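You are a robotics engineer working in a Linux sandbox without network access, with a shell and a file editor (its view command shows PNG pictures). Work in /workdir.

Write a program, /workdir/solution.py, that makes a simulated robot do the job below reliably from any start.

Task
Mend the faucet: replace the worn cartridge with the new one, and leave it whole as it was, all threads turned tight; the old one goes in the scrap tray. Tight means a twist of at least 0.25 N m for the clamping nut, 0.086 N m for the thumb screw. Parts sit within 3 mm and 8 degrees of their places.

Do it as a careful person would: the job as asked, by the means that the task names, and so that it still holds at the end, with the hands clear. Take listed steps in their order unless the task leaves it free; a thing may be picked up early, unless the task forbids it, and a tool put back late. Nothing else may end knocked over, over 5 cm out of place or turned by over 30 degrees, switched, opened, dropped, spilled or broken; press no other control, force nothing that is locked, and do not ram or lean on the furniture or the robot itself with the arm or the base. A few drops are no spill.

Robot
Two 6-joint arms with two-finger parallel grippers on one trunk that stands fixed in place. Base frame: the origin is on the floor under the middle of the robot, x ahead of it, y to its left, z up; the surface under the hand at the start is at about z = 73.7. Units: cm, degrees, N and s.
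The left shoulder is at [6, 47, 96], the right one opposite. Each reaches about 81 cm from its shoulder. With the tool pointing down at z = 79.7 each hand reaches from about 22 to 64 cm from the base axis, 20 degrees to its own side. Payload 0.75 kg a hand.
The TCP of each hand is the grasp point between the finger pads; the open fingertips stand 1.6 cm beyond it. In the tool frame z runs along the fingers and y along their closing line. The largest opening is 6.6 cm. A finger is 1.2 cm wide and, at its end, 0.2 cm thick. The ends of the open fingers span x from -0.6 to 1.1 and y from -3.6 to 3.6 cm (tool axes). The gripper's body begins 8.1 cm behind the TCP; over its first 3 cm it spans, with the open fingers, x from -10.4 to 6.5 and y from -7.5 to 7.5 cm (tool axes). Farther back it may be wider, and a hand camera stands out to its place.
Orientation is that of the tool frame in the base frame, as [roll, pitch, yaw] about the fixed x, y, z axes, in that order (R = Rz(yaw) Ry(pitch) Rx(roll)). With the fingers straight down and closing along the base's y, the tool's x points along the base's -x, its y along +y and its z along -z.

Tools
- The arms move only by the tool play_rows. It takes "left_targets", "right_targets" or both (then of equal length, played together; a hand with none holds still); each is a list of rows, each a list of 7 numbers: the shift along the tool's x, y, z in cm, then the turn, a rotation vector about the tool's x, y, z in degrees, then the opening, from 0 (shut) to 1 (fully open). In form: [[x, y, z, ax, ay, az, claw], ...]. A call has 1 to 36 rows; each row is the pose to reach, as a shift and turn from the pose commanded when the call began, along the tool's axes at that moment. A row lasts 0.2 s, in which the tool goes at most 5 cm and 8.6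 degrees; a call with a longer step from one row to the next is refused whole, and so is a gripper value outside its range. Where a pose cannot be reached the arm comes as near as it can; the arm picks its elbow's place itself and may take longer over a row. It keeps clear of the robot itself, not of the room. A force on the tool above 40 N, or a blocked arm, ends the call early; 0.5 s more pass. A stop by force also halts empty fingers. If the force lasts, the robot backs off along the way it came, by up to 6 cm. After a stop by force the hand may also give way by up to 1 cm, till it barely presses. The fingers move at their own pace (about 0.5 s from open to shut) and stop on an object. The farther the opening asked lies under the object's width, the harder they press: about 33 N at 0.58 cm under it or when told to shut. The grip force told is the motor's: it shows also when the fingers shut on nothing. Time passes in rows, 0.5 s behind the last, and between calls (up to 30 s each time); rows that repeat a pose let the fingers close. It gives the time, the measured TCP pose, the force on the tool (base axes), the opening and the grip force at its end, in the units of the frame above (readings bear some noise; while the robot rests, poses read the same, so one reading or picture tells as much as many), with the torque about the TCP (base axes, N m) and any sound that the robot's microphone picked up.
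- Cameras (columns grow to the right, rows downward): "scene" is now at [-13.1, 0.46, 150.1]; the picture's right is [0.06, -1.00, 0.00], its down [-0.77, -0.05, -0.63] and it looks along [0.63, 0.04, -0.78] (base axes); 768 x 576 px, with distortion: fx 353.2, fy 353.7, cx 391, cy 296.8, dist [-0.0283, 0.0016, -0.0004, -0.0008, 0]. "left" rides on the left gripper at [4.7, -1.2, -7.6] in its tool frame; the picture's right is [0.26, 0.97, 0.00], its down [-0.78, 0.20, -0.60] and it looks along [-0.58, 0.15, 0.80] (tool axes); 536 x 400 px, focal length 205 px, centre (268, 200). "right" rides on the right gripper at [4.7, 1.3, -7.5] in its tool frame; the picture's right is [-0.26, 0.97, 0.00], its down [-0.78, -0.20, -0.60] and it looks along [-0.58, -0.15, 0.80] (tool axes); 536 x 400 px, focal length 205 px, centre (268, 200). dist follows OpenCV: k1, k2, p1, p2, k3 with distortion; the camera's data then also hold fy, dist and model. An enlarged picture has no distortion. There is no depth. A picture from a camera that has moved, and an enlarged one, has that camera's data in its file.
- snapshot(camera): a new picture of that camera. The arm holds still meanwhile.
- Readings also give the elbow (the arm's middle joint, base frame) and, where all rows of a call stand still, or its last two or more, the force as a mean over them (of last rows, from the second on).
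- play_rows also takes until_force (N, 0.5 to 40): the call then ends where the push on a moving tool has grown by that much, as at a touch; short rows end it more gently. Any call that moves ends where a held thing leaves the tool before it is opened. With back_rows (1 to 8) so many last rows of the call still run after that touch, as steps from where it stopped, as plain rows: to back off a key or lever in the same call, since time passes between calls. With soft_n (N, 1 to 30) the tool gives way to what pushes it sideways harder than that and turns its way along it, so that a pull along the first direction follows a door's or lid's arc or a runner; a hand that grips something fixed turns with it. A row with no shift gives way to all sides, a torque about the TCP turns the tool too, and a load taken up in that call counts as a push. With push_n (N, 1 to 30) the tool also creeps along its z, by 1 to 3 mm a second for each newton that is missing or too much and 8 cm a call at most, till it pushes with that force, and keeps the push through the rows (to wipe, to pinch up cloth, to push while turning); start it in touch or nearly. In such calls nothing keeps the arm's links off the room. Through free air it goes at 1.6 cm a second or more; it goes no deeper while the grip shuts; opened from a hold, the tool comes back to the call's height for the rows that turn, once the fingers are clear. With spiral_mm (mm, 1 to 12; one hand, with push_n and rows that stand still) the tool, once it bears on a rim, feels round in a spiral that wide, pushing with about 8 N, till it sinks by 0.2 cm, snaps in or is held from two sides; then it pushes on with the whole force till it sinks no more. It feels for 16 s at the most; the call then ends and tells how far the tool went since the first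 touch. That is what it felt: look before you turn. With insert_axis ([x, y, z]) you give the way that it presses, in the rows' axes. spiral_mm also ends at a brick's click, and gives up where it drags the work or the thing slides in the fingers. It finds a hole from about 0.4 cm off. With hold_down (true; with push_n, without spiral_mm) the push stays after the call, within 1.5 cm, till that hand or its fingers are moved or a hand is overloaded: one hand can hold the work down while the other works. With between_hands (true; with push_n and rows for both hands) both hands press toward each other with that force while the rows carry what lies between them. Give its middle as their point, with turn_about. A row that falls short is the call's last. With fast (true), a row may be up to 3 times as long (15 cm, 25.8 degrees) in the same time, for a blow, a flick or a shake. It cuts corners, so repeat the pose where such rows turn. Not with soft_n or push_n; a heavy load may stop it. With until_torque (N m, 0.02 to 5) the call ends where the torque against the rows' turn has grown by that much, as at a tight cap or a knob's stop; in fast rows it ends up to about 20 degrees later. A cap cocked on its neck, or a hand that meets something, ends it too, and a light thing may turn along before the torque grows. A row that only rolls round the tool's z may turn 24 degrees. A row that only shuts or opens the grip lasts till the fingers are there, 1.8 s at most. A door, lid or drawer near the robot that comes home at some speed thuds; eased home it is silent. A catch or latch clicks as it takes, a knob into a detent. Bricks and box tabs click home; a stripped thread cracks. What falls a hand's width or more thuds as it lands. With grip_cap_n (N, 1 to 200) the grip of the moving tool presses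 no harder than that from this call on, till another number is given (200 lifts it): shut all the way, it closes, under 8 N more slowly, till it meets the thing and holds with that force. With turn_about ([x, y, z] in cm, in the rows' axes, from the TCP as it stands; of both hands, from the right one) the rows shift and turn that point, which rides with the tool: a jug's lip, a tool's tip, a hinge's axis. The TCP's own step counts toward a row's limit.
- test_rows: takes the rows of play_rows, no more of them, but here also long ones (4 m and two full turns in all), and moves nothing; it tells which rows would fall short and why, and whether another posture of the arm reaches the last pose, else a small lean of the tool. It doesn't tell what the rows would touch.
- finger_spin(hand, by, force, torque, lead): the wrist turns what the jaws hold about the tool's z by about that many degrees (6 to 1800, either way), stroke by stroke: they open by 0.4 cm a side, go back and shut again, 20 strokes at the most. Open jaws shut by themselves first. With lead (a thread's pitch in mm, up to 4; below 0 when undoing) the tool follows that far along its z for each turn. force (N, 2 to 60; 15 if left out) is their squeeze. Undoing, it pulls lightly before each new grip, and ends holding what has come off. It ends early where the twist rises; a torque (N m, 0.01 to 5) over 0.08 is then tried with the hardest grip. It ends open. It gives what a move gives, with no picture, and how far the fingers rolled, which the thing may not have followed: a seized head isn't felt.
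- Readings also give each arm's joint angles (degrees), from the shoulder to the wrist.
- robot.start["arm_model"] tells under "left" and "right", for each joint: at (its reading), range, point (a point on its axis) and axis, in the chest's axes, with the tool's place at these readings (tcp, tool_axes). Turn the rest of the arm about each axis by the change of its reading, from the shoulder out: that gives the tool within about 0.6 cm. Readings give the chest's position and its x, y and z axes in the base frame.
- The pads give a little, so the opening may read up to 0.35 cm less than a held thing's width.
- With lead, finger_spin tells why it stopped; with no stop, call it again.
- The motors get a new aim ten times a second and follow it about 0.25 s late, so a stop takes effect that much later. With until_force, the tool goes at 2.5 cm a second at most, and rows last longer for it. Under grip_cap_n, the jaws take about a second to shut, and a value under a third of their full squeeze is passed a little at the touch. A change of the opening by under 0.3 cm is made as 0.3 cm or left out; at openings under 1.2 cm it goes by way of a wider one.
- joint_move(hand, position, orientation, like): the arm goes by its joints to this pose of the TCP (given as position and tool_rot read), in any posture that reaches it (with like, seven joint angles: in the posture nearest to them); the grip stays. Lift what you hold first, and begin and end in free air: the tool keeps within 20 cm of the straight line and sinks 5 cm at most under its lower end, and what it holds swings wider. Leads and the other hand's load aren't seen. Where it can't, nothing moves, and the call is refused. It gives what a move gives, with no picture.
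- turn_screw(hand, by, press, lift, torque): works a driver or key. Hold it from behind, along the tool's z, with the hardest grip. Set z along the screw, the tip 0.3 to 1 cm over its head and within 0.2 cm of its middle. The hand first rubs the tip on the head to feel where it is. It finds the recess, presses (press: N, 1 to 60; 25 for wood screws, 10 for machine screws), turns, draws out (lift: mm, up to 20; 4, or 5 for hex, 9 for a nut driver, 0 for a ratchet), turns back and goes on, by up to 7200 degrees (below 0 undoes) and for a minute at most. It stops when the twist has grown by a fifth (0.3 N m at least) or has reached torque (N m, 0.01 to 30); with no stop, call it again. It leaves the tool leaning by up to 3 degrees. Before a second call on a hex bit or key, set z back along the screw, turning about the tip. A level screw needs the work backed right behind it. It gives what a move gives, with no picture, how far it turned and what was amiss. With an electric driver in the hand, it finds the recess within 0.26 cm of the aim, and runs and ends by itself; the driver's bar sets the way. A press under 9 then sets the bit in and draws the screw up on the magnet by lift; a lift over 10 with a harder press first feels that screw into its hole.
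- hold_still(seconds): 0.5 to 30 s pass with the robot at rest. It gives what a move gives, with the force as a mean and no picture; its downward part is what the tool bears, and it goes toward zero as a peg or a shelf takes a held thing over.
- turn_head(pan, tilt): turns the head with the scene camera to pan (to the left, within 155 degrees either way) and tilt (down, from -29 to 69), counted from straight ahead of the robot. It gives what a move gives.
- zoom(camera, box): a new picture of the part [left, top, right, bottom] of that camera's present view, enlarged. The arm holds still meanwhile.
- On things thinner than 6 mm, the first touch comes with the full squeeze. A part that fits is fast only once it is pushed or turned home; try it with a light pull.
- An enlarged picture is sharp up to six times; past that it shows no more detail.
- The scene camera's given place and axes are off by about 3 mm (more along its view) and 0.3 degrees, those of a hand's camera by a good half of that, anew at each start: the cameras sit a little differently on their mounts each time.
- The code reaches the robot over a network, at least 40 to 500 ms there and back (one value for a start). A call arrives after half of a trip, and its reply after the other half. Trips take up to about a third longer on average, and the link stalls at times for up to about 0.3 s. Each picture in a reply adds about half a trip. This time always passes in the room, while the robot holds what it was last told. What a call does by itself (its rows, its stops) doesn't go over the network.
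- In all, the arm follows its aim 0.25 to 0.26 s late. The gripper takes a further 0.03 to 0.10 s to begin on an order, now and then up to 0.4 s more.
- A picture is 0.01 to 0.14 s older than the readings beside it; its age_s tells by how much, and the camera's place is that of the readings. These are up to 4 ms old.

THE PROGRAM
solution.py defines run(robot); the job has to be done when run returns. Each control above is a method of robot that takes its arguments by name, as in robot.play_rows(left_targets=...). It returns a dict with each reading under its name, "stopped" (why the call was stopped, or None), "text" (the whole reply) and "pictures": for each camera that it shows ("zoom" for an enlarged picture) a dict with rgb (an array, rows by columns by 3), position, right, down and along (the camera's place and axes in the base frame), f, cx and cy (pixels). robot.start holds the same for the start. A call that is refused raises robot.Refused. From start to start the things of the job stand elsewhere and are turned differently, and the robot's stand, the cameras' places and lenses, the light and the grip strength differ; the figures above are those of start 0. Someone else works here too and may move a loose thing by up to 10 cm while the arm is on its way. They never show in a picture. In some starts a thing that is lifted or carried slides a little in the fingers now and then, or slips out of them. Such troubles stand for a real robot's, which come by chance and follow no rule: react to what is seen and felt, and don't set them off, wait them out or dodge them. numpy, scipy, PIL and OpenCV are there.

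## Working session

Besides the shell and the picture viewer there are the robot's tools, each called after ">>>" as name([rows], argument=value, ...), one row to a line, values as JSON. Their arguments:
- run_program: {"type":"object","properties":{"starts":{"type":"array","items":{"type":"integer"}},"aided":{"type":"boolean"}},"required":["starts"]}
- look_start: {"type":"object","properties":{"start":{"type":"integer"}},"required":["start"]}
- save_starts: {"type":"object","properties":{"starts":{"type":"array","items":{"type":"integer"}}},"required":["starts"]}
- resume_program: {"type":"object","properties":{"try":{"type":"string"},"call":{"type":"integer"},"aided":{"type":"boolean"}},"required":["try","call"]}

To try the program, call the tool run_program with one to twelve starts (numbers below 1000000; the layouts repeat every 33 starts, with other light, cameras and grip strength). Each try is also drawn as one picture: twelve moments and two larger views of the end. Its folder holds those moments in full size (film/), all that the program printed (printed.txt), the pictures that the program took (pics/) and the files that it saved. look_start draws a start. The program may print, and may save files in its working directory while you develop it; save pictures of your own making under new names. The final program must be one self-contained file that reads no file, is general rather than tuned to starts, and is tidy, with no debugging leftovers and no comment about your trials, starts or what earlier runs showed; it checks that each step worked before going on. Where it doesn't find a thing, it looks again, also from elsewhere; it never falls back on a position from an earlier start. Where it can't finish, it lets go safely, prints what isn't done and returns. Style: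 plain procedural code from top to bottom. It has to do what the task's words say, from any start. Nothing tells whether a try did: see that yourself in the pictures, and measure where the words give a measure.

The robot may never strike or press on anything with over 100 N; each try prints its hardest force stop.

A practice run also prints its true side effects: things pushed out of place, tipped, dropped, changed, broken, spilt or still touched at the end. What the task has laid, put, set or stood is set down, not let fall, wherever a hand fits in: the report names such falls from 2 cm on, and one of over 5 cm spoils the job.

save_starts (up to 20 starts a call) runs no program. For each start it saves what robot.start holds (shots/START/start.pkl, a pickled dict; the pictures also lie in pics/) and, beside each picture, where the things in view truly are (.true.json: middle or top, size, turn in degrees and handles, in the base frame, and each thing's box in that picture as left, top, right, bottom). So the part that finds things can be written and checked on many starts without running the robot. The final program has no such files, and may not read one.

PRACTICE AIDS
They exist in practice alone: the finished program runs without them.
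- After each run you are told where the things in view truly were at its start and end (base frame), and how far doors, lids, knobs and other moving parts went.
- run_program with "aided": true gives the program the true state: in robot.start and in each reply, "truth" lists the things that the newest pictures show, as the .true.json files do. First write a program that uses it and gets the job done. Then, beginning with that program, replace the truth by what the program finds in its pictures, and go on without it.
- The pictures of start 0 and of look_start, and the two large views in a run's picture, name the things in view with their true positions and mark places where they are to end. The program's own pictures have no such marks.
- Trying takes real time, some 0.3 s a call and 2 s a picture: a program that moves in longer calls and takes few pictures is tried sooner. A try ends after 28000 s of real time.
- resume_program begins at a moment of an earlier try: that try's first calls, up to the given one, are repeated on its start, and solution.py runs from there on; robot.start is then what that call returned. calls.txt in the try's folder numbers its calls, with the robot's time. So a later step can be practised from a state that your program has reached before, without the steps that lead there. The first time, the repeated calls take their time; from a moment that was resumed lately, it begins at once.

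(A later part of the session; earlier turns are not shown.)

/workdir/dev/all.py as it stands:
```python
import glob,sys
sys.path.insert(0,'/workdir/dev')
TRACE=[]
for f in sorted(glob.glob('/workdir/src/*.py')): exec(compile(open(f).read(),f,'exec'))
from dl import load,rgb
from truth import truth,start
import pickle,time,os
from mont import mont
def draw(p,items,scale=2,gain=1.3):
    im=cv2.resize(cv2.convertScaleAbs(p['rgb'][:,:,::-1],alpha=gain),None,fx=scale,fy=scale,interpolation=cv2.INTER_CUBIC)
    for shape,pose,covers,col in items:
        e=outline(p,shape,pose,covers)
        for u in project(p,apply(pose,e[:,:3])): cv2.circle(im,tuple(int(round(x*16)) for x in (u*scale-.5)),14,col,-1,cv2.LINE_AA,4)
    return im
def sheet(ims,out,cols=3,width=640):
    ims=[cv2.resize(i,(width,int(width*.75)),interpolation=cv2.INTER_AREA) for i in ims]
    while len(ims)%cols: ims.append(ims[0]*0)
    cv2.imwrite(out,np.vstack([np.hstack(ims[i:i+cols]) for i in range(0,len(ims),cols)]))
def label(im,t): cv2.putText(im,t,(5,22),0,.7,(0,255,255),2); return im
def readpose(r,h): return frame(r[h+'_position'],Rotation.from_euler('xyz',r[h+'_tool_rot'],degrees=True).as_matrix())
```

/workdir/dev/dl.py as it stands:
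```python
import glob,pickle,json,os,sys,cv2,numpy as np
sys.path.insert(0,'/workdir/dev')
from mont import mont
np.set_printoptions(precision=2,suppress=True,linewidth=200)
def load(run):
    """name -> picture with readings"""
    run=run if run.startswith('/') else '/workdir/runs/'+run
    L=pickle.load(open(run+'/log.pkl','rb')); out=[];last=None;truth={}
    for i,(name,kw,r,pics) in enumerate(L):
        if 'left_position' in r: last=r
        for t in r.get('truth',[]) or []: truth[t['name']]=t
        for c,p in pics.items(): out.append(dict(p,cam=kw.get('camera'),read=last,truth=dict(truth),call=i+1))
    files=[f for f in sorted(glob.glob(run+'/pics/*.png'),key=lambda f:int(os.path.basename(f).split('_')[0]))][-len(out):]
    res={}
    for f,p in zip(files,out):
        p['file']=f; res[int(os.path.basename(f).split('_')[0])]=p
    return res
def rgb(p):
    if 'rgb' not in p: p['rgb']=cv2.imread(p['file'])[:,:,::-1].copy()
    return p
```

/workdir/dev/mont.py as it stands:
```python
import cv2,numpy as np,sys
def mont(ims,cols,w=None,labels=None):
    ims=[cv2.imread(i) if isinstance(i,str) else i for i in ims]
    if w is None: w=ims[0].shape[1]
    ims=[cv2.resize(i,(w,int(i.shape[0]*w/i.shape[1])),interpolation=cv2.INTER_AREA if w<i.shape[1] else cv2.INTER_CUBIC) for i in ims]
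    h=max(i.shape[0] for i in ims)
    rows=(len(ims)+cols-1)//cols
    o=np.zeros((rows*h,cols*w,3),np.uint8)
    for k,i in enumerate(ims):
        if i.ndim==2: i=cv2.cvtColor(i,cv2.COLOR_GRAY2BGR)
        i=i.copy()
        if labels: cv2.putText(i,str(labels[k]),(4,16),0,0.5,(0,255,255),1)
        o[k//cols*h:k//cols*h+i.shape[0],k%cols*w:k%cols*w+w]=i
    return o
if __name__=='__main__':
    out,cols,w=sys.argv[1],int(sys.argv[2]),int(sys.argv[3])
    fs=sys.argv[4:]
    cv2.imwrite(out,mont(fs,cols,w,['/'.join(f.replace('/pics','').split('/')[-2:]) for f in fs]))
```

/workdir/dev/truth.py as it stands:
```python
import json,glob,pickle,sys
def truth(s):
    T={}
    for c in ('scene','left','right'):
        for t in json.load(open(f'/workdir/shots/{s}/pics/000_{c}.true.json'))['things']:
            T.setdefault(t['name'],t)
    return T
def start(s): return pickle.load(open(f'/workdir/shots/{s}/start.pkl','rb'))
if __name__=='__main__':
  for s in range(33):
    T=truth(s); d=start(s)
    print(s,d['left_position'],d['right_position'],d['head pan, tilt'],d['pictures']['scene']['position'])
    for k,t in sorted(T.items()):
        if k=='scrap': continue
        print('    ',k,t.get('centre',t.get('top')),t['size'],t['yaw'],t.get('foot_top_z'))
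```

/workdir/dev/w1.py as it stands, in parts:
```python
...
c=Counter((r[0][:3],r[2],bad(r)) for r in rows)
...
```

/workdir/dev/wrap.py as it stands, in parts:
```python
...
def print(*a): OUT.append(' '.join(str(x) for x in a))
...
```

>>> run_program(starts=[26,28,37,3,27,23,30,40], aided=true)

```text
start 26: the program ran to its end; ended at 508 s after 343 calls; force stops 0; side effects: none; picture: runs/049_start26/film.png
truly, at the start (base frame, cm): new cartridge middle [31.4, 3.0, 78.1], turned 100.0 degrees; faucet lever middle [34.5, 23.0, 93.6], turned -83.0 degrees; dome shroud middle [37.8, 23.4, 90.0], turned -83.0 degrees; thumb screw middle [37.8, 23.4, 94.5], turned -83.0 degrees; scrap top [39.6, -8.6, 75.2], turned 7.0 degrees; drilled block middle [20.5, 41.5, 75.9], turned -83.0 degrees
truly, at the end (base frame, cm): new cartridge middle [31.4, 3.0, 78.1], turned 100.0 degrees; faucet lever middle [34.5, 23.0, 93.4], turned -83.0 degrees; dome shroud middle [37.8, 23.4, 90.0], turned -83.0 degrees; thumb screw middle [37.8, 23.4, 94.8], turned 74.0 degrees; scrap top [39.6, -8.6, 75.2], turned 7.0 degrees; drilled block middle [21.1, 41.4, 75.9], turned -83.0 degrees; dehumidifier switch middle [52.5, -36.3, 74.0], turned to -0.0 degrees (shut 0.0, open 50.0)
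truly, parts that move: dehumidifier switch turns from 0 (shut) to 50 (open) degrees: -0 at the start, -0 to -0 on the way, -0 at the end
block 21 [20.67 41.69 74.49]
[195] MISHAP the screw slipped out of the fingers
[211] MISHAP the screw slipped out of the fingers
[228] MISHAP the screw slipped out of the fingers
[242] MISHAP the screw doesn't come off
B(0,-1,12)/0 x1 F(0,0,3)/0 x1 B(0,0,12)/0 x1 F(0,0,3)/0 x1 B(1,0,12)/0 x1 F(0,0,3)/0 x1
calls 343 pictures 80 real 480 s

start 28: the program ran to its end; ended at 363 s after 247 calls; force stops 0; side effects: none; picture: runs/049_start28/film.png
truly, at the start (base frame, cm): new cartridge middle [28.8, 14.8, 77.7], turned -137.0 degrees; faucet lever middle [33.8, 29.0, 93.2], turned -84.0 degrees; dome shroud middle [37.1, 29.4, 89.6], turned -84.0 degrees; thumb screw middle [37.1, 29.4, 94.2], turned -84.0 degrees; scrap top [41.7, 9.7, 74.8], turned -112.0 degrees
truly, at the end (base frame, cm): new cartridge middle [28.8, 14.8, 77.7], turned -137.0 degrees; faucet lever middle [33.8, 29.0, 93.0], turned -84.0 degrees; dome shroud middle [37.1, 29.4, 89.6], turned -84.0 degrees; thumb screw middle [37.1, 29.4, 94.4], turned 92.0 degrees; scrap top [41.7, 9.7, 74.8], turned -112.0 degrees; drilled block middle [21.0, 47.9, 75.5], turned -84.0 degrees; humidity dial middle [53.3, -53.5, 73.5], turned to 0.0 degrees (shut 0.0, open 180.0)
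truly, parts that move: humidity dial turns from 0 (shut) to 180 (open) degrees: 0 at the start, 0 to 0 on the way, 0 at the end
block 22 [20.65 48.36 74.22]
B(1,0,12)/0 x1 F(0,0,2)/0 x1 B(1,0,12)/0 x1 F(0,0,2)/0 x1 B(1,-1,12)/0 x1 F(0,0,2)/0 x1
calls 247 pictures 67 real 363 s

start 37: the program ran to its end; ended at 143 s after 91 calls; force stops 0; side effects: none; picture: runs/049_start37/film.png
truly, at the start (base frame, cm): new cartridge middle [41.3, 20.2, 76.9], turned -55.0 degrees; faucet lever middle [31.0, 30.9, 92.3], turned -81.0 degrees; dome shroud middle [34.2, 31.5, 88.7], turned -81.0 degrees; thumb screw middle [34.2, 31.5, 93.3], turned -81.0 degrees; scrap top [36.3, 3.7, 74.0], turned -101.0 degrees; humidity dial middle [55.0, -50.3, 72.6], turned to 0.0 degrees (shut 0.0, open 180.0); dehumidifier switch middle [51.0, -27.7, 72.8], turned to -0.0 degrees (shut 0.0, open 50.0); leaflet middle [55.6, 25.1, 86.8], turned -80.0 degrees; drilled block middle [16.4, 48.9, 74.7], turned -81.0 degrees
truly, at the end (base frame, cm): new cartridge middle [41.3, 20.2, 76.9], turned -55.0 degrees; faucet lever middle [30.9, 30.9, 92.2], turned -81.0 degrees; dome shroud middle [34.2, 31.5, 88.7], turned -81.0 degrees; thumb screw middle [34.2, 31.5, 93.5], turned 94.0 degrees; scrap top [36.3, 3.7, 74.0], turned -101.0 degrees; drilled block middle [16.4, 48.9, 74.7], turned -81.0 degrees
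truly, parts that move: humidity dial turns from 0 (shut) to 180 (open) degrees: 0 at the start, 0 to 0 on the way, 0 at the end; dehumidifier switch turns from 0 (shut) to 50 (open) degrees: -0 at the start, -0 to -0 on the way, -0 at the end
block 32 None
riding

calls 91 pictures 28 real 155 s

start 3: the program ran to its end; ended at 919 s after 423 calls; force stops 0; side effects: tp screw is still touched; picture: runs/049_start3/film.png
truly, at the start (base frame, cm): new cartridge middle [27.0, -1.5, 76.4], turned 69.0 degrees; faucet lever middle [36.6, 14.0, 91.9], turned -47.0 degrees; dome shroud middle [39.1, 16.3, 88.3], turned -47.0 degrees; thumb screw middle [39.1, 16.3, 92.9], turned -47.0 degrees; scrap top [59.3, -8.6, 73.5], turned 43.0 degrees; leaflet middle [64.6, 18.7, 86.4], turned -57.0 degrees
truly, at the end (base frame, cm): new cartridge middle [27.0, -1.5, 76.4], turned 69.0 degrees; faucet lever middle [36.6, 14.0, 91.7], turned -47.0 degrees; dome shroud middle [39.1, 16.3, 88.3], turned -47.0 degrees; thumb screw middle [67.7, -25.7, 77.9], turned 35.0 degrees; scrap top [59.3, -8.6, 73.5], turned 43.0 degrees; scrap tray middle [59.3, -8.6, 74.5], turned 43.0 degrees; drilled block middle [14.5, 20.8, 74.2], turned -47.0 degrees; dehumidifier switch middle [85.9, -23.5, 72.4], turned to -0.0 degrees (shut 0.0, open 50.0); humidity dial middle [101.9, -40.0, 72.2], turned to 0.0 degrees (shut 0.0, open 180.0); leaflet middle [64.6, 18.7, 86.4], turned -57.0 degrees
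truly, parts that move: dehumidifier switch turns from 0 (shut) to 50 (open) degrees: -0 at the start, -0 to -0 on the way, -0 at the end; humidity dial turns from 0 (shut) to 180 (open) degrees: 0 at the start, 0 to 0 on the way, 0 at the end
block 33 [ 65.46 -26.02  74.18]
[97] MISHAP the block is no longer where it was
[121] MISHAP the block is no longer where it was
[144] MISHAP the block is no longer where it was
[171] MISHAP the block is no longer where it was
[196] MISHAP the block is no longer where it was
[222] MISHAP the block is no longer where it was
[247] MISHAP the block is no longer where it was
[272] MISHAP the block is no longer where it was
[297] MISHAP the block is no longer where it was
[323] MISHAP the block is no longer where it was
[346] MISHAP the block is no longer where it was
[371] MISHAP the block is no longer where it was
[397] MISHAP the block is no longer where it was
[423] MISHAP the block is no longer where it was

Traceback (most recent call last):
  File "solution.py", line 1770, in run
    try: main(Logged(robot))
         ~~~~^^^^^^^^^^^^^^^
  File "solution.py", line 1796, in main
    persist(job, stow, 'screw')
    ~~~~~~~^^^^^^^^^^^^^^^^^^^^
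  File "solution.py", line 1681, in persist
    raise Stuck("too many tries failed")
<run_path>.Stuck: too many tries failed

calls 423 pictures 209 real 964 s

start 27: the program ran to its end; ended at 273 s after 152 calls; force stops 0; side effects: none; picture: runs/049_start27/film.png
truly, at the start (base frame, cm): new cartridge middle [43.1, -11.7, 76.5], turned 33.0 degrees; faucet lever middle [37.3, 10.3, 92.0], turned -56.0 degrees; dome shroud middle [40.1, 12.2, 88.4], turned -56.0 degrees; thumb screw middle [40.1, 12.2, 92.9], turned -56.0 degrees; scrap top [53.5, -7.5, 73.6], turned 137.0 degrees; drilled block middle [16.4, 20.3, 74.3], turned -56.0 degrees
truly, at the end (base frame, cm): new cartridge middle [43.1, -11.7, 76.5], turned 33.0 degrees; faucet lever middle [37.3, 10.3, 91.8], turned -56.0 degrees; dome shroud middle [40.1, 12.2, 88.4], turned -56.0 degrees; thumb screw middle [40.1, 12.2, 93.2], turned 151.0 degrees; scrap top [53.5, -7.5, 73.6], turned 137.0 degrees; scrap tray middle [53.5, -7.5, 74.6], turned 137.0 degrees; drilled block middle [16.4, 20.3, 74.3], turned -56.0 degrees; leaflet middle [72.9, 4.9, 86.5], turned -54.0 degrees
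block 38 [ 61.42 -33.82  73.36]
[106] MISHAP the block is no longer where it was
riding

calls 152 pictures 52 real 279 s

start 23: the program ran to its end; ended at 436 s after 254 calls; force stops 0; side effects: none; picture: runs/049_start23/film.png
truly, at the start (base frame, cm): new cartridge middle [34.2, 12.5, 78.0], turned -94.0 degrees; faucet lever middle [35.7, 25.8, 93.4], turned -80.0 degrees; dome shroud middle [39.0, 26.3, 89.8], turned -80.0 degrees; thumb screw middle [39.0, 26.3, 94.4], turned -80.0 degrees; scrap top [42.4, -5.6, 75.1], turned 10.0 degrees; drilled block middle [20.9, 43.5, 75.8], turned -80.0 degrees
truly, at the end (base frame, cm): new cartridge middle [34.2, 12.5, 78.0], turned -94.0 degrees; faucet lever middle [35.7, 25.7, 93.3], turned -80.0 degrees; dome shroud middle [39.0, 26.3, 89.8], turned -80.0 degrees; thumb screw middle [39.0, 26.3, 94.6], turned -136.0 degrees; scrap top [42.4, -5.6, 75.1], turned 10.0 degrees; drilled block middle [21.4, 43.5, 75.8], turned -80.0 degrees
block 34 [20.89 43.78 74.33]
B(1,-1,11)/0 x1 F(0,0,2)/0 x1 B(0,0,11)/0 x1 F(0,0,2)/0 x1 B(1,-1,11)/0 x1 F(0,0,2)/0 x1
calls 254 pictures 71 real 398 s

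start 30: the program ran to its end; ended at 517 s after 370 calls; force stops 0; side effects: tp screw is still touched; picture: runs/049_start30/film.png
truly, at the start (base frame, cm): new cartridge middle [31.3, 4.4, 77.8], turned 120.0 degrees; faucet lever middle [33.1, 21.8, 93.2], turned -88.0 degrees; dome shroud middle [36.4, 21.9, 89.6], turned -88.0 degrees; thumb screw middle [36.4, 21.9, 94.2], turned -88.0 degrees; scrap top [35.4, -10.2, 74.9], turned 2.0 degrees; drilled block middle [20.9, 41.4, 75.6], turned -88.0 degrees
truly, at the end (base frame, cm): new cartridge middle [31.3, 4.4, 77.8], turned 120.0 degrees; faucet lever middle [33.1, 21.7, 93.0], turned -88.0 degrees; dome shroud middle [36.4, 21.9, 89.6], turned -88.0 degrees; thumb screw middle [21.0, 40.8, 78.5], turned -167.0 degrees; scrap top [35.4, -10.2, 74.9], turned 2.0 degrees; drilled block middle [21.0, 41.4, 75.6], turned -88.0 degrees; dehumidifier switch middle [45.7, -38.9, 73.7], turned to -0.0 degrees (shut 0.0, open 50.0); humidity dial middle [47.0, -61.9, 73.5], turned to 0.0 degrees (shut 0.0, open 180.0)
truly, parts that move: dehumidifier switch turns from 0 (shut) to 50 (open) degrees: -0 at the start, -0 to -0 on the way, -0 at the end; humidity dial turns from 0 (shut) to 180 (open) degrees: 0 at the start, 0 to 0 on the way, 0 at the end
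block 18 [21.23 42.27 74.04]
[169] MISHAP it found no way there; nothing moved
[185] MISHAP it found no way there; nothing moved
[368] NO FIT screw
B(1,1,11)/0 x1 F(0,0,2)/0 x1 B(0,-1,11)/0 x1 F(0,0,2)/0 x1
ent call last):
  File "solution.py", line 1770, in run
    try: main(Logged(robot))
         ~~~~^^^^^^^^^^^^^^^
  File "solution.py", line 1796, in main
    persist(job, stow, 'screw')
    ~~~~~~~^^^^^^^^^^^^^^^^^^^^
  File "solution.py", line 1676, in persist
    if step(job, name):
       ~~~~^^^^^^^^^^^
  File "solution.py", line 1589, in stow
    return deliver(job, name, goals, job.arms.values(), stand_in_block) if goals else install(job, name)
           ~~~~~~~^^^^^^^^^^^^^^^^^^^^^^^^^^^^^^^^^^^^^^^^^^^^^^^^^^^^^
  File "solution.py", line 1578, in deliver
    lay_down(job, arm, [28, 0, 0], lambda spot: plan_grip(job, arms, name, spot, goals))
    ~~~~~~~~^^^^^^^^^^^^^^^^^^^^^^^^^^^^^^^^^^^^^^^^^^^^^^^^^^^^^^^^^^^^^^^^^^^^^^^^^^^^
  File "solution.py", line 1366, in lay_down
    raise Stuck(f"there is no room for the {arm.held}")
<run_path>.Stuck: there is no room for the screw

calls 368 pictures 85 real 464 s

start 40: the program ran to its end; ended at 361 s after 246 calls; force stops 0; side effects: none; picture: runs/049_start40/film.png
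truly, at the start (base frame, cm): new cartridge middle [34.1, 4.7, 78.2], turned 155.0 degrees; faucet lever middle [34.9, 18.9, 93.6], turned -87.0 degrees; dome shroud middle [38.2, 19.1, 90.0], turned -87.0 degrees; thumb screw middle [38.2, 19.1, 94.6], turned -87.0 degrees; scrap top [37.8, -13.0, 75.3], turned 3.0 degrees; scrap tray middle [37.8, -13.0, 76.3], turned 3.0 degrees; drilled block middle [22.3, 38.3, 76.0], turned -87.0 degrees; leaflet middle [64.5, -2.3, 88.1], turned -85.0 degrees
truly, at the end (base frame, cm): new cartridge middle [34.1, 4.7, 78.2], turned 155.0 degrees; faucet lever middle [34.9, 18.9, 93.5], turned -87.0 degrees; dome shroud middle [38.2, 19.1, 90.0], turned -87.0 degrees; thumb screw middle [38.2, 19.1, 94.8], turned 65.0 degrees; scrap top [37.8, -13.0, 75.3], turned 3.0 degrees; drilled block middle [22.5, 38.2, 76.0], turned -87.0 degrees; dehumidifier switch middle [48.7, -41.5, 74.1], turned to -0.0 degrees (shut 0.0, open 50.0)
truly, parts that move: dehumidifier switch turns from 0 (shut) to 50 (open) degrees: -0 at the start, -0 to -0 on the way, -0 at the end
block 17 [22.03 39.08 74.33]
B(0,0,11)/0 x1 F(0,0,2)/0 x1 B(2,-1,11)/0 x1 F(0,0,2)/0 x1 B(0,0,11)/0 x1 F(0,0,2)/0 x1
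calls 246 pictures 63 real 357 s
```

```bash
cd /workdir && cat dev/w1.py; python3 dev/w1.py | cut -c1-220 | tail -50; python3 - <<'E'
import json,glob,numpy as np
out=[]
for s in range(33):
    T={}
    for k in (s,s+33):
      for f in glob.glob(f'shots/{k}/pics/*.true.json'):
        d=json.load(open(f))
        for t in (d if isinstance(d,list) else d.get('things',d)): T[t['name']]=t
    d=T.get('dome shroud') or T.get('thumb screw')
    if not d: print(s,'?'); continue
    a=np.radians(d['yaw']+90); c=np.array(d['centre'][:2])
    b=c+np.array([[np.cos(a),-np.sin(a)],[np.sin(a),np.cos(a)]])@[-14.9,20]
    out.append((round(b[0],1),round(b[1],1),s,c.tolist(),d['yaw']+90))
print(*sorted([(float(o[0]),float(o[1]),*o[2:]) for o in out]),sep='; ')
E
```

```text
import sys,pickle,glob,numpy as np,os,re
rows=[]
for d in sorted(glob.glob('/workdir/runs/*')):
    if not os.path.exists(d+'/log.pkl'): continue
    try: L=pickle.load(open(d+'/log.pkl','rb'))
    except Exception: continue
    T={}; seq=[]
    for i,l in enumerate(L):
        r=l[2]
        for t in r.get('truth') or []: T[t['name']]=t
        if all(n in T for n in('thumb screw','faucet lever','dome shroud','new cartridge')):
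            seq.append((i+1,np.array(T['thumb screw']['centre']),T['thumb screw'].get('yaw'),T['faucet lever'],np.array(T['dome shroud']['centre']),np.array(T['new cartridge']['centre']),T['new cartridge'].get('yaw')))
    away=False
    for k,(i,s,sy,lev,dome,new,ny) in enumerate(seq):
        off=s-dome-[0,0,4.57]
        if np.hypot(*(np.array(lev['centre'])-dome)[:2])>8 and dome[2]>85 or (lev['centre'][2]-dome[2]>5.6 and dome[2]>85): away=True
        if away and dome[2]>85 and np.hypot(*off[:2])<1.5 and off[2]<0.85 and lev['centre'][2]-dome[2]<4.5:
            away=False
            pre=seq[k-1]; post=seq[min(k+7,len(seq)-1)]
            po=post[1]-dome-[0,0,4.57]; isnew=np.hypot(*(new-dome)[:2])<1
            rows.append((d[-12:].split('/')[-1],i,isnew,np.round(pre[1]-dome-[0,0,4.57],1),np.round(off,1),np.round(po,1),(pre[2]-lev['yaw']+180)%360-180,(ny-lev['yaw']+180)%360-180 if isnew else None,pre[3]['tilt']))
pickle.dump(rows,open('tmp/w1.pkl','wb'))
bad=lambda r: np.hypot(*r[5][:2])>0.25 or r[5][2]>0.55 and r[5][2]<1.2
from collections import Counter
c=Counter((r[0][:3],r[2],bad(r)) for r in rows)
for run in sorted({r[0][:3] for r in rows}): print(run,'worn ok/bad',c[run,False,False],c[run,False,True],'new ok/bad',c[run,True,False],c[run,True,True])
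for r in rows:
    if bad(r): print(*r)
020 worn ok/bad 3 4 new ok/bad 0 0
025 worn ok/bad 0 0 new ok/bad 2 0
031 worn ok/bad 0 0 new ok/bad 5 0
032 worn ok/bad 0 0 new ok/bad 12 0
033 worn ok/bad 1 0 new ok/bad 0 2
034 worn ok/bad 0 0 new ok/bad 7 1
037 worn ok/bad 56 0 new ok/bad 0 0
038 worn ok/bad 0 0 new ok/bad 9 2
039 worn ok/bad 3 0 new ok/bad 0 0
040 worn ok/bad 2 2 new ok/bad 0 0
041 worn ok/bad 3 3 new ok/bad 0 0
042 worn ok/bad 12 2 new ok/bad 0 0
043 worn ok/bad 0 12 new ok/bad 0 0
046 worn ok/bad 0 0 new ok/bad 7 4
020_start1 5 False [0.2 0.  2. ] [0.  0.  0.1] [0.4 0.  2.2] -3.0 None 1
020_start1 21 False [ 0.  -0.1  2.3] [0.  0.  0.1] [0.3 0.1 2.2] -2.0 None 0
020_start1 30 False [0.1 0.1 2.2] [0.  0.  0.1] [ 0.3 -0.1  2.3] -4.0 None 1
020_start1 54 False [0.1 0.1 2.3] [0.  0.  0.1] [ 0.2 -0.5  1.9] -3.0 None 1
033_start22 457 True [0.2 0.  1. ] [ 0.2 -0.1  0.7] [-0.5  0.1  0.7] 168.0 -180.0 2
033_start22 493 True [-0.2  0.1  1.2] [-0.3  0.2  0.7] [-0.5  0.1  0.7] 155.0 174.0 3
034_start22 146 True [0.2 0.  1.2] [0.1 0.  0.5] [-0.5  0.1  0.5] 168.0 -179.0 0
038_start32 394 True [-0.1 -0.1  0.8] [0.5 0.  0.4] [0.5 0.  0.5] 165.0 3.0 2
038_start48 552 True [ 0.  -0.1  1. ] [ 0.  -0.1  0.5] [-3.4  1.7  0.6] -40.0 -180.0 3
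040_start26 72 False [0.  0.  1.4] [0.  0.  0.6] [0.  0.1 0.9] 177.0 None 0
040_start32 80 False [0.2 0.  0.8] [-0.2  0.1  0.4] [-0.3  0.2  1.3] 178.0 None 5
041_start24 90 False [0.1 0.  0.6] [0.1 0.  0.5] [-0.6  0.6  1.4] -180.0 None 5
041_start26 80 False [-0.1  0.1  1. ] [0.  0.1 0.6] [0.1 0.  0.6] 179.0 None 4
041_start27 80 False [-0.3 -0.1  1. ] [-0.2 -0.1  0.5] [ 0.2 -0.2  0.9] 178.0 None 7
042_start24 106 False [-0.1  0.1  1. ] [-0.5  0.1  0.4] [-0.5  0.1  0.7] 177.0 None 2
042_start24 146 False [-0.3  0.2  1. ] [-0.2  0.2  0.7] [-0.5  0.2  0.7] -156.0 None 1
043_start24 40 False [-0.3  0.2  1.3] [-0.4  0.3  0.7] [-0.5  0.2  0.7] -175.0 None 1
043_start24 67 False [-0.4  0.2  1. ] [-0.3  0.2  0.7] [-0.5  0.2  0.7] -174.0 None 2
043_start24 93 False [-0.4  0.2  1.1] [-0.3  0.2  0.7] [-0.5  0.2  0.7] -175.0 None 2
043_start24 122 False [-0.4  0.2  1.1] [-0.3  0.2  0.7] [-0.5  0.1  0.7] -174.0 None 2
043_start24 152 False [-0.4  0.2  1.4] [-0.4  0.2  0.8] [-0.5  0.2  0.7] -175.0 None 2
043_start24 181 False [-0.3  0.2  1.2] [-0.3  0.3  0.7] [-0.5  0.3  0.7] -176.0 None 1
043_start24 213 False [-0.5  0.3  1.2] [-0.4  0.2  0.7] [-0.5  0.1  0.7] -175.0 None 3
043_start24 241 False [-0.4  0.2  1.5] [-0.4  0.2  0.8] [-0.5  0.2  0.7] -175.0 None 1
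043_start24 269 False [-0.4  0.2  1.5] [-0.4  0.2  0.8] [-0.5  0.1  0.7] -175.0 None 2
043_start24 300 False [-0.3  0.2  1.5] [-0.4  0.2  0.7] [-0.5  0.2  0.7] -175.0 None 1
043_start24 330 False [-0.4  0.2  1.5] [-0.4  0.2  0.7] [-0.5  0.2  0.7] -175.0 None 2
043_start24 357 False [-0.4  0.2  1.5] [-0.4  0.2  0.7] [-0.5  0.1  0.7] -175.0 None 2
046_start34 436 True [ 0.1 -0.1  1. ] [ 0.  -0.1  0.4] [-0.4  0.   0.4] 179.0 -179.0 1
046_start39 429 True [0.1 0.  1.4] [0.1 0.  0.6] [-0.2  0.2  0.7] 141.0 179.0 0
046_start4 530 True [-0.1  0.1  1.8] [0.2 0.1 0.5] [0.2 0.1 0.7] 139.0 -1.0 0
046_start42 408 True [0.2 0.  0.6] [-0.6  0.   0.2] [-0.6  0.1  0.4] 173.0 -3.0 4
(16.4, 48.9, 4, [34.2, 31.5], 9.0); (20.2, 47.7, 28, [37.1, 29.4], 6.0); (20.6, 41.4, 26, [37.8, 23.4], 7.0); (20.8, 41.4, 30, [36.4, 21.9], 2.0); (20.9, 43.4, 23, [39.0, 26.3], 10.0); (22.3, 38.3, 7, [38.2, 19.1], 3.0); (22.9, 27.9, 24, [40.4, 10.2], 8.0); (24.1, 34.2, 22, [40.4, 15.3], 4.0); (25.3, 32.3, 11, [40.5, 12.6], 1.0); (25.5, 34.3, 9, [41.4, 15.1], 3.0); (26.0, 32.7, 29, [44.1, 15.6], 10.0); (26.1, 35.4, 0, [38.8, 14.0], -6.0); (26.2, 28.5, 2, [40.4, 8.0], -2.0); (26.4, 31.4, 21, [42.3, 12.2], 3.0); (26.9, 32.4, 5, [45.0, 15.3], 10.0); (27.3, 23.9, 19, [43.9, 5.3], 5.0); (27.3, 39.9, 18, [41.5, 19.4], -2.0); (28.4, 34.3, 32, [41.1, 12.9], -6.0); (28.5, 45.5, 20, [43.4, 25.5], 0.0); (28.6, 35.7, 8, [41.7, 14.5], -5.0); (28.7, 30.8, 1, [43.6, 10.8], 0.0); (28.8, 34.1, 17, [43.7, 14.1], 0.0); (29.1, 29.0, 13, [42.6, 8.0], -4.0); (30.9, 29.2, 3, [45.1, 8.7], -2.0); (31.4, 25.7, 31, [43.0, 3.6], -9.0); (31.8, 32.2, 27, [42.6, 9.7], -11.0); (32.1, 27.2, 10, [42.5, 4.5], -12.0); (34.0, 39.8, 12, [48.2, 19.3], -2.0); (34.9, 38.2, 16, [45.7, 15.7], -11.0); (35.4, 28.4, 6, [45.0, 5.4], -14.0); (37.7, 40.0, 14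, [48.9, 17.7], -10.0); (52.8, 31.1, 15, [55.3, 6.3], -31.0); (58.2, 22.4, 25, [54.2, -2.2], -46.0)
```

```bash
cd /workdir && cat > dev/lay.py <<'E'
import json,glob,numpy as np,os
out=[]
for s in sorted(map(int,os.listdir('shots'))):
    T={}
    for f in glob.glob(f'shots/{s}/pics/*.true.json'):
        d=json.load(open(f))
        for t in (d if isinstance(d,list) else d.get('things',d)): T[t['name']]=t
    d=T.get('dome shroud') or T.get('thumb screw')
    if not d: print(s,'?'); continue
    a=np.radians(d['yaw']+90); c=np.array(d['centre'][:2])
    b=c+np.array([[np.cos(a),-np.sin(a)],[np.sin(a),np.cos(a)]])@[-14.9,20]
    out.append((round(b[0]),round(b[1]),s,round(c[0]),round(c[1]),round(d['yaw']+90),round(np.hypot(*(b-[6,47])))))
print(len(out)); print(*['s%d B(%d,%d) r%d F(%d,%d,%d)'%(o[2],o[0],o[1],o[6],*o[3:6]) for o in sorted(out)],sep='; ')
E
python3 dev/lay.py; sed -n 1,200p runs/049_start26/dev.txt | grep -n "checkpoint\|MISHAP" | tr '\n' ';'
```

```text
79
s135 B(14,21) r28 F(39,16,43); s3 B(15,21) r28 F(39,16,43); s37 B(16,49) r11 F(34,32,9); s27 B(17,20) r29 F(40,12,34); s28 B(20,48) r14 F(37,29,6); s61 B(20,48) r14 F(37,29,6); s26 B(21,41) r16 F(38,23,7); s30 B(21,41) r16 F(36,22,2); s59 B(21,41) r16 F(38,23,7); s63 B(21,41) r16 F(36,22,2); s23 B(21,43) r15 F(39,26,10); s56 B(21,43) r15 F(39,26,10); s19 B(22,29) r24 F(38,10,5); s7 B(22,38) r18 F(38,19,3); s40 B(22,38) r18 F(38,19,3); s24 B(23,28) r25 F(40,10,8); s57 B(23,28) r25 F(40,10,8); s15 B(23,30) r24 F(42,14,14); s13 B(24,34) r22 F(38,13,-4); s22 B(24,34) r22 F(40,15,4); s55 B(24,34) r22 F(40,15,4); s1 B(24,36) r21 F(39,16,0); s11 B(25,32) r24 F(40,13,1); s44 B(25,32) r24 F(40,13,1); s9 B(25,34) r23 F(41,15,3); s42 B(25,34) r23 F(41,15,3); s25 B(25,37) r21 F(40,17,-1); s2 B(26,29) r27 F(40,8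,-2); s35 B(26,29) r27 F(40,8,-2); s54 B(26,31) r26 F(42,12,3); s29 B(26,33) r25 F(44,16,10); s62 B(26,33) r25 F(44,16,10); s0 B(26,35) r23 F(39,14,-6); s33 B(26,35) r23 F(39,14,-6); s52 B(27,24) r31 F(44,5,5); s21 B(27,26) r29 F(42,7,3); s31 B(27,31) r26 F(39,9,-9); s5 B(27,32) r25 F(45,15,10); s38 B(27,32) r25 F(45,15,10); s18 B(27,40) r22 F(42,19,-2); s51 B(27,40) r22 F(42,19,-2); s32 B(28,34) r26 F(41,13,-6); s65 B(28,34) r26 F(41,13,-6); s20 B(28,46) r23 F(43,26,0); s53 B(28,46) r23 F(43,26,0); s5003 B(28,46) r23 F(43,26,0); s46 B(29,29) r29 F(43,8,-4); s34 B(29,31) r28 F(44,11,0); s17 B(29,34) r26 F(44,14,0); s50 B(29,34) r26 F(44,14,0); s8 B(29,36) r25 F(42,14,-5); s41 B(29,36) r25 F(42,14,-5); s64 B(31,26) r33 F(43,4,-9); s36 B(31,29) r31 F(45,9,-2); s69 B(31,29) r31 F(45,9,-2); s102 B(31,29) r31 F(45,9,-2); s10 B(32,27) r33 F(42,4,-12); s43 B(32,27) r33 F(42,4,-12); s1000 B(32,27) r33 F(42,4,-12); s60 B(32,32) r30 F(43,10,-11); s93 B(32,32) r30 F(43,10,-11); s126 B(32,32) r30 F(43,10,-11); s159 B(32,32) r30 F(43,10,-11); s12 B(34,40) r29 F(48,19,-2); s45 B(34,40) r29 F(48,19,-2); s39 B(35,28) r35 F(45,5,-14); s16 B(35,38) r30 F(46,16,-11); s49 B(35,38) r30 F(46,16,-11); s6 B(37,33) r34 F(46,10,-14); s14 B(38,40) r32 F(49,18,-10); s47 B(38,40) r32 F(49,18,-10); s4 B(46,23) r47 F(46,-2,-36); s70 B(46,23) r47 F(46,-2,-36); s103 B(46,23) r47 F(46,-2,-36); s136 B(46,23) r47 F(46,-2,-36); s169 B(46,23) r47 F(46,-2,-36); s202 B(46,23) r47 F(46,-2,-36); s48 B(53,31) r49 F(55,6,-31); s58 B(58,22) r58 F(54,-2,-46)
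1:== checkpoint 2 survey new cartridge;16:== checkpoint 21 stow screw;64:== checkpoint 94 install screw;83:== checkpoint 126 stow screw;107:== checkpoint 157 install screw;125:== checkpoint 185 stow screw;134:[195] MISHAP the screw slipped out of the fingers;135:== checkpoint 195 stow screw;146:[211] MISHAP the screw slipped out of the fingers;147:== checkpoint 211 stow screw;158:[228] MISHAP the screw slipped out of the fingers;159:== checkpoint 228 stow screw;169:[242] MISHAP the screw doesn't come off;170:== checkpoint 242 stow screw;
```

```bash
cd /workdir && cp -r src src_backup_6 && sed -n 125,172p runs/049_start26/dev.txt | cut -c1-200; grep -n -B3 -A1 "no way there" runs/049_start30/dev.txt | cut -c1-200 | head -12; python3 - <<'E'
exec(open('/workdir/dev/all.py').read())
ck=pickle.load(open('runs/049_start30/check.pkl','rb')); job=pickle.loads(ck[max(ck)]); a=job.arms['left']; print(a.limits,a.links,a.shoulder)
L=pickle.load(open('runs/049_start30/log.pkl','rb'))
for i in range(163,172):
    n,kw,r,p=L[i]
    if n=='play_rows':
        k=[k for k in kw if 'targets' in k][0]; s=k.split('_')[0]
        print(i+1,s,len(kw[k]),r[s+'_position'],r[s+'_joint angles'],r[s+'_force'],[l[:250] for l in r['text'].split('\n') if 'reach' in l or 'stop' in l or 'short' in l])
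    else: print(i+1,n)
E
```

```text
== checkpoint 185 stow screw
   sight 0.69 [-0.04 -0.05 -0.04  0.02 -0.21  0.1 ] [-0.03 -0.04 -0.03  0.02 -0.17  0.08]
[191] grasp screw t 272.2 [38.07 23.41 96.72] z [-17.34   3.92] yaw -13.0 F [-2.83, 1.25, 3.64] T [-0.35, -0.2, 0.04] w 1.63 32.2
[192] pulled 1 0.15 t 273.6 [38.05 23.39 96.87] z [-17.42   4.11] yaw -12.5 F [-7.1, 4.7, -21.5] T [-0.28, -0.28, 0.02] w 1.66 32.4
     true thumb screw [37.8, 23.4, 94.8] 48.0 0 [93.5, 96.0]
[193] pulled 6 0.33 t 275.0 [38.   23.4  97.21] z [-17.72   4.15] yaw -12.1 F [-7.4, 4.6, -23.3] T [-0.12, -0.48, 0.03] w 1.66 32.4
     true thumb screw [37.8, 23.4, 94.8] 46.0 0 [93.5, 96.0]
   [194] play_rows stopped in row 5 (left hand): the held thing left the tool; the commanded pose is now the  []
Trying again: the screw slipped out of the fingers
[195] MISHAP the screw slipped out of the fingers
== checkpoint 195 stow screw
   seat screw 0.52 [-0.   -0.02  0.36] [ 3.7  -3.23  0.01] [0.52 0.52 0.52 0.52 0.52 0.14 0.25 0.26 0.19 0.18 0.13 0.06 0.03 0.04 0.04 0.06]
     true thumb screw [37.8, 23.4, 94.8] 45.0 0 [93.5, 96.0]
   sight 0.67 [-0.03  0.   -0.02  0.    0.01  0.07] [-0.02  0.   -0.02  0.    0.01  0.06]
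[207] grasp screw t 300.1 [38.04 23.3  96.86] z [-14.69   9.67] yaw -33.2 F [-2.73, 2.01, 0.49] T [-0.03, -0.28, -0.06] w 1.66 33.2
[208] pulled 1 0.03 t 301.5 [38.   23.29 96.89] z [-14.81   9.86] yaw -33.2 F [-11.9, 9.6, -22.5] T [-0.32, -0.35, 0.01] w 1.66 33.2
     true thumb screw [37.8, 23.4, 94.8] 45.0 0 [93.5, 96.0]
[209] pulled 6 0.32 t 302.9 [37.91 23.31 97.21] z [-15.05  10.  ] yaw -33.3 F [-9.8, 7.1, -22.6] T [-0.32, -0.38, -0.02] w 1.66 32.5
     true thumb screw [37.8, 23.4, 94.8] 45.0 0 [93.5, 96.0]
   [210] play_rows stopped in row 5 (left hand): the held thing left the tool; the commanded pose is now the  []
Trying again: the screw slipped out of the fingers
[211] MISHAP the screw slipped out of the fingers
== checkpoint 211 stow screw
   seat screw 0.54 [-0.   -0.02  0.32] [ 0.27 -0.11  0.  ] [0.54 0.54 0.54 0.54 0.26 0.21 0.26 0.25 0.21 0.22 0.21 0.05 0.03 0.04 0.04 0.05]
     true thumb screw [37.8, 23.4, 94.8] 45.0 0 [93.5, 96.0]
   sight 0.69 [-0.02 -0.02 -0.04 -0.03 -0.04  0.08] [-0.02 -0.02 -0.03 -0.02 -0.04  0.08]
[223] grasp screw t 328.0 [38.02 23.33 96.92] z [-14.66   9.74] yaw -33.1 F [1.08, -0.28, 4.38] T [-0.13, 0.23, 0.04] w 1.66 33.8
[224] pulled 1 0.03 t 329.4 [37.99 23.33 96.95] z [-14.72   9.82] yaw -33.3 F [-8.8, 7.5, -19.6] T [-0.35, -0.35, -0.03] w 1.66 33.2
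     true thumb screw [37.8, 23.4, 94.8] 44.0 0 [93.5, 96.0]
[225] pulled 6 0.30 t 330.8 [37.94 23.35 97.25] z [-14.92  10.05] yaw -33.3 F [-7.4, 6.5, -22.8] T [-0.35, -0.39, 0.02] w 1.66 33.0
     true thumb screw [37.8, 23.4, 94.8] 44.0 0 [93.5, 96.0]
   [227] play_rows stopped in row 2 (left hand): the held thing left the tool; the commanded pose is now the  []
Trying again: the screw slipped out of the fingers
[228] MISHAP the screw slipped out of the fingers
== checkpoint 228 stow screw
   seat screw 0.54 [-0.   -0.01  0.35] [ 3.99 -3.3   0.01] [0.52 0.52 0.52 0.52 0.23 0.16 0.28 0.28 0.28 0.2  0.18 0.07 0.02 0.02 0.05 0.06]
     true thumb screw [37.8, 23.4, 94.7] 44.0 0 [93.5, 96.0]
   sight 0.69 [-0.01 -0.02 -0.01  0.07 -0.05 -0.01] [-0.01 -0.01 -0.01  0.06 -0.04 -0.01]
[240] grasp screw t 356.9 [38.09 23.28 97.03] z [-14.61   9.8 ] yaw -33.5 F [1.65, -1.33, 5.14] T [0.31, 0.23, -0.04] w 1.66 32.9
[241] pulled 1 0.02 t 358.3 [38.06 23.28 97.05] z [-14.69   9.85] yaw -33.5 F [-5.8, 4.9, -16.7] T [-0.35, -0.3, 0.01] w 1.66 32.5
     true thumb screw [37.8, 23.4, 94.8] 43.0 0 [93.5, 96.0]
[242] pulled 6 0.25 t 359.7 [38.   23.31 97.3 ] z [-14.88  10.09] yaw -33.5 F [-10.1, 7.9, -22.4] T [-0.34, -0.42, 0.0] w 1.66 33.1
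     true thumb screw [37.8, 23.4, 94.8] 44.0 0 [93.5, 96.0]
Trying again: the screw doesn't come off
[242] MISHAP the screw doesn't come off
== checkpoint 242 stow screw
strokes screw 0 -133 47
   sight 0.67 [-0.02 -0.05  0.03  0.29 -0.18 -0.16] [-0.01 -0.03  0.02  0.19 -0.12 -0.13]
109-   loose block 0.87 [21.48 41.69 74.25] change [-0.01  0.04  0.01] [ 0.12  0.62 -0.04]
110-   settle 2 [ 0.08 -0.05  1.15]
111-   settle 3 [-0.03 -0.02  1.15]
112:Trying again: it found no way there; nothing moved
113:[169] MISHAP it found no way there; nothing moved
114-== checkpoint 169 install screw
--
117-   settle 2 [ 0.3  -0.07  0.04]
118-   loose screw 0.61 [21.42 41.56 76.67] change [-0.05 -0.09  0.22] [ 0.19 -0.18 -0.14]
119-   loose block 0.88 [21.48 41.67 74.26] change [0.01 0.01 0.01] [ 0.    0.02 -0.03]
120:Trying again: it found no way there; nothing moved
121:[185] MISHAP it found no way there; nothing moved
[[-175.06 -182.79   -9.23 -174.98 -105.01 -175.14]
 [ 174.94   -8.79  166.77  175.02  125.99  174.86]] [30.58 30.   19.97] [ 6.   47.02 96.  ]
164 left 3 [21.08, 41.44, 80.05] [18.8, -7.1, 0.0, 159.1, 2.5, 28.6, 19.9] [1.1, -0.8, 4.8] ["left hand out of reach, approached as far as the arm can: row 1 (row 1: the arm would meet the robot's body; short by 0.8 cm and 1.0 degrees)"]
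165 joint_move
166 left 3 [21.08, 41.43, 79.94] [18.5, -6.9, 0.0, 159.2, 3.0, 28.3, 19.2] [1.2, 1.4, 5.3] ["left hand out of reach, approached as far as the arm can: row 1 (row 1: the arm would meet the robot's body; short by 1.1 cm and 1.0 degrees)"]
167 joint_move
168 left 3 [21.13, 41.42, 79.93] [18.6, -6.8, 0.0, 159.2, 2.8, 28.1, 19.4] [4.2, -0.5, 0.9] ["left hand out of reach, approached as far as the arm can: row 1 (row 1: the arm would meet the robot's body; short by 1.4 cm and 1.0 degrees)"]
169 joint_move
170 left 2 [21.08, 41.45, 79.9] [18.6, -6.8, 0.0, 159.3, 2.9, 27.9, 19.4] [1.3, -0.7, 2.3] []
171 left 6 [21.29, 41.2, 84.59] [18.5, -19.7, 0.0, 156.0, 2.8, 43.4, 19.3] [0.7, -1.7, -5.5] []
172 zoom
```

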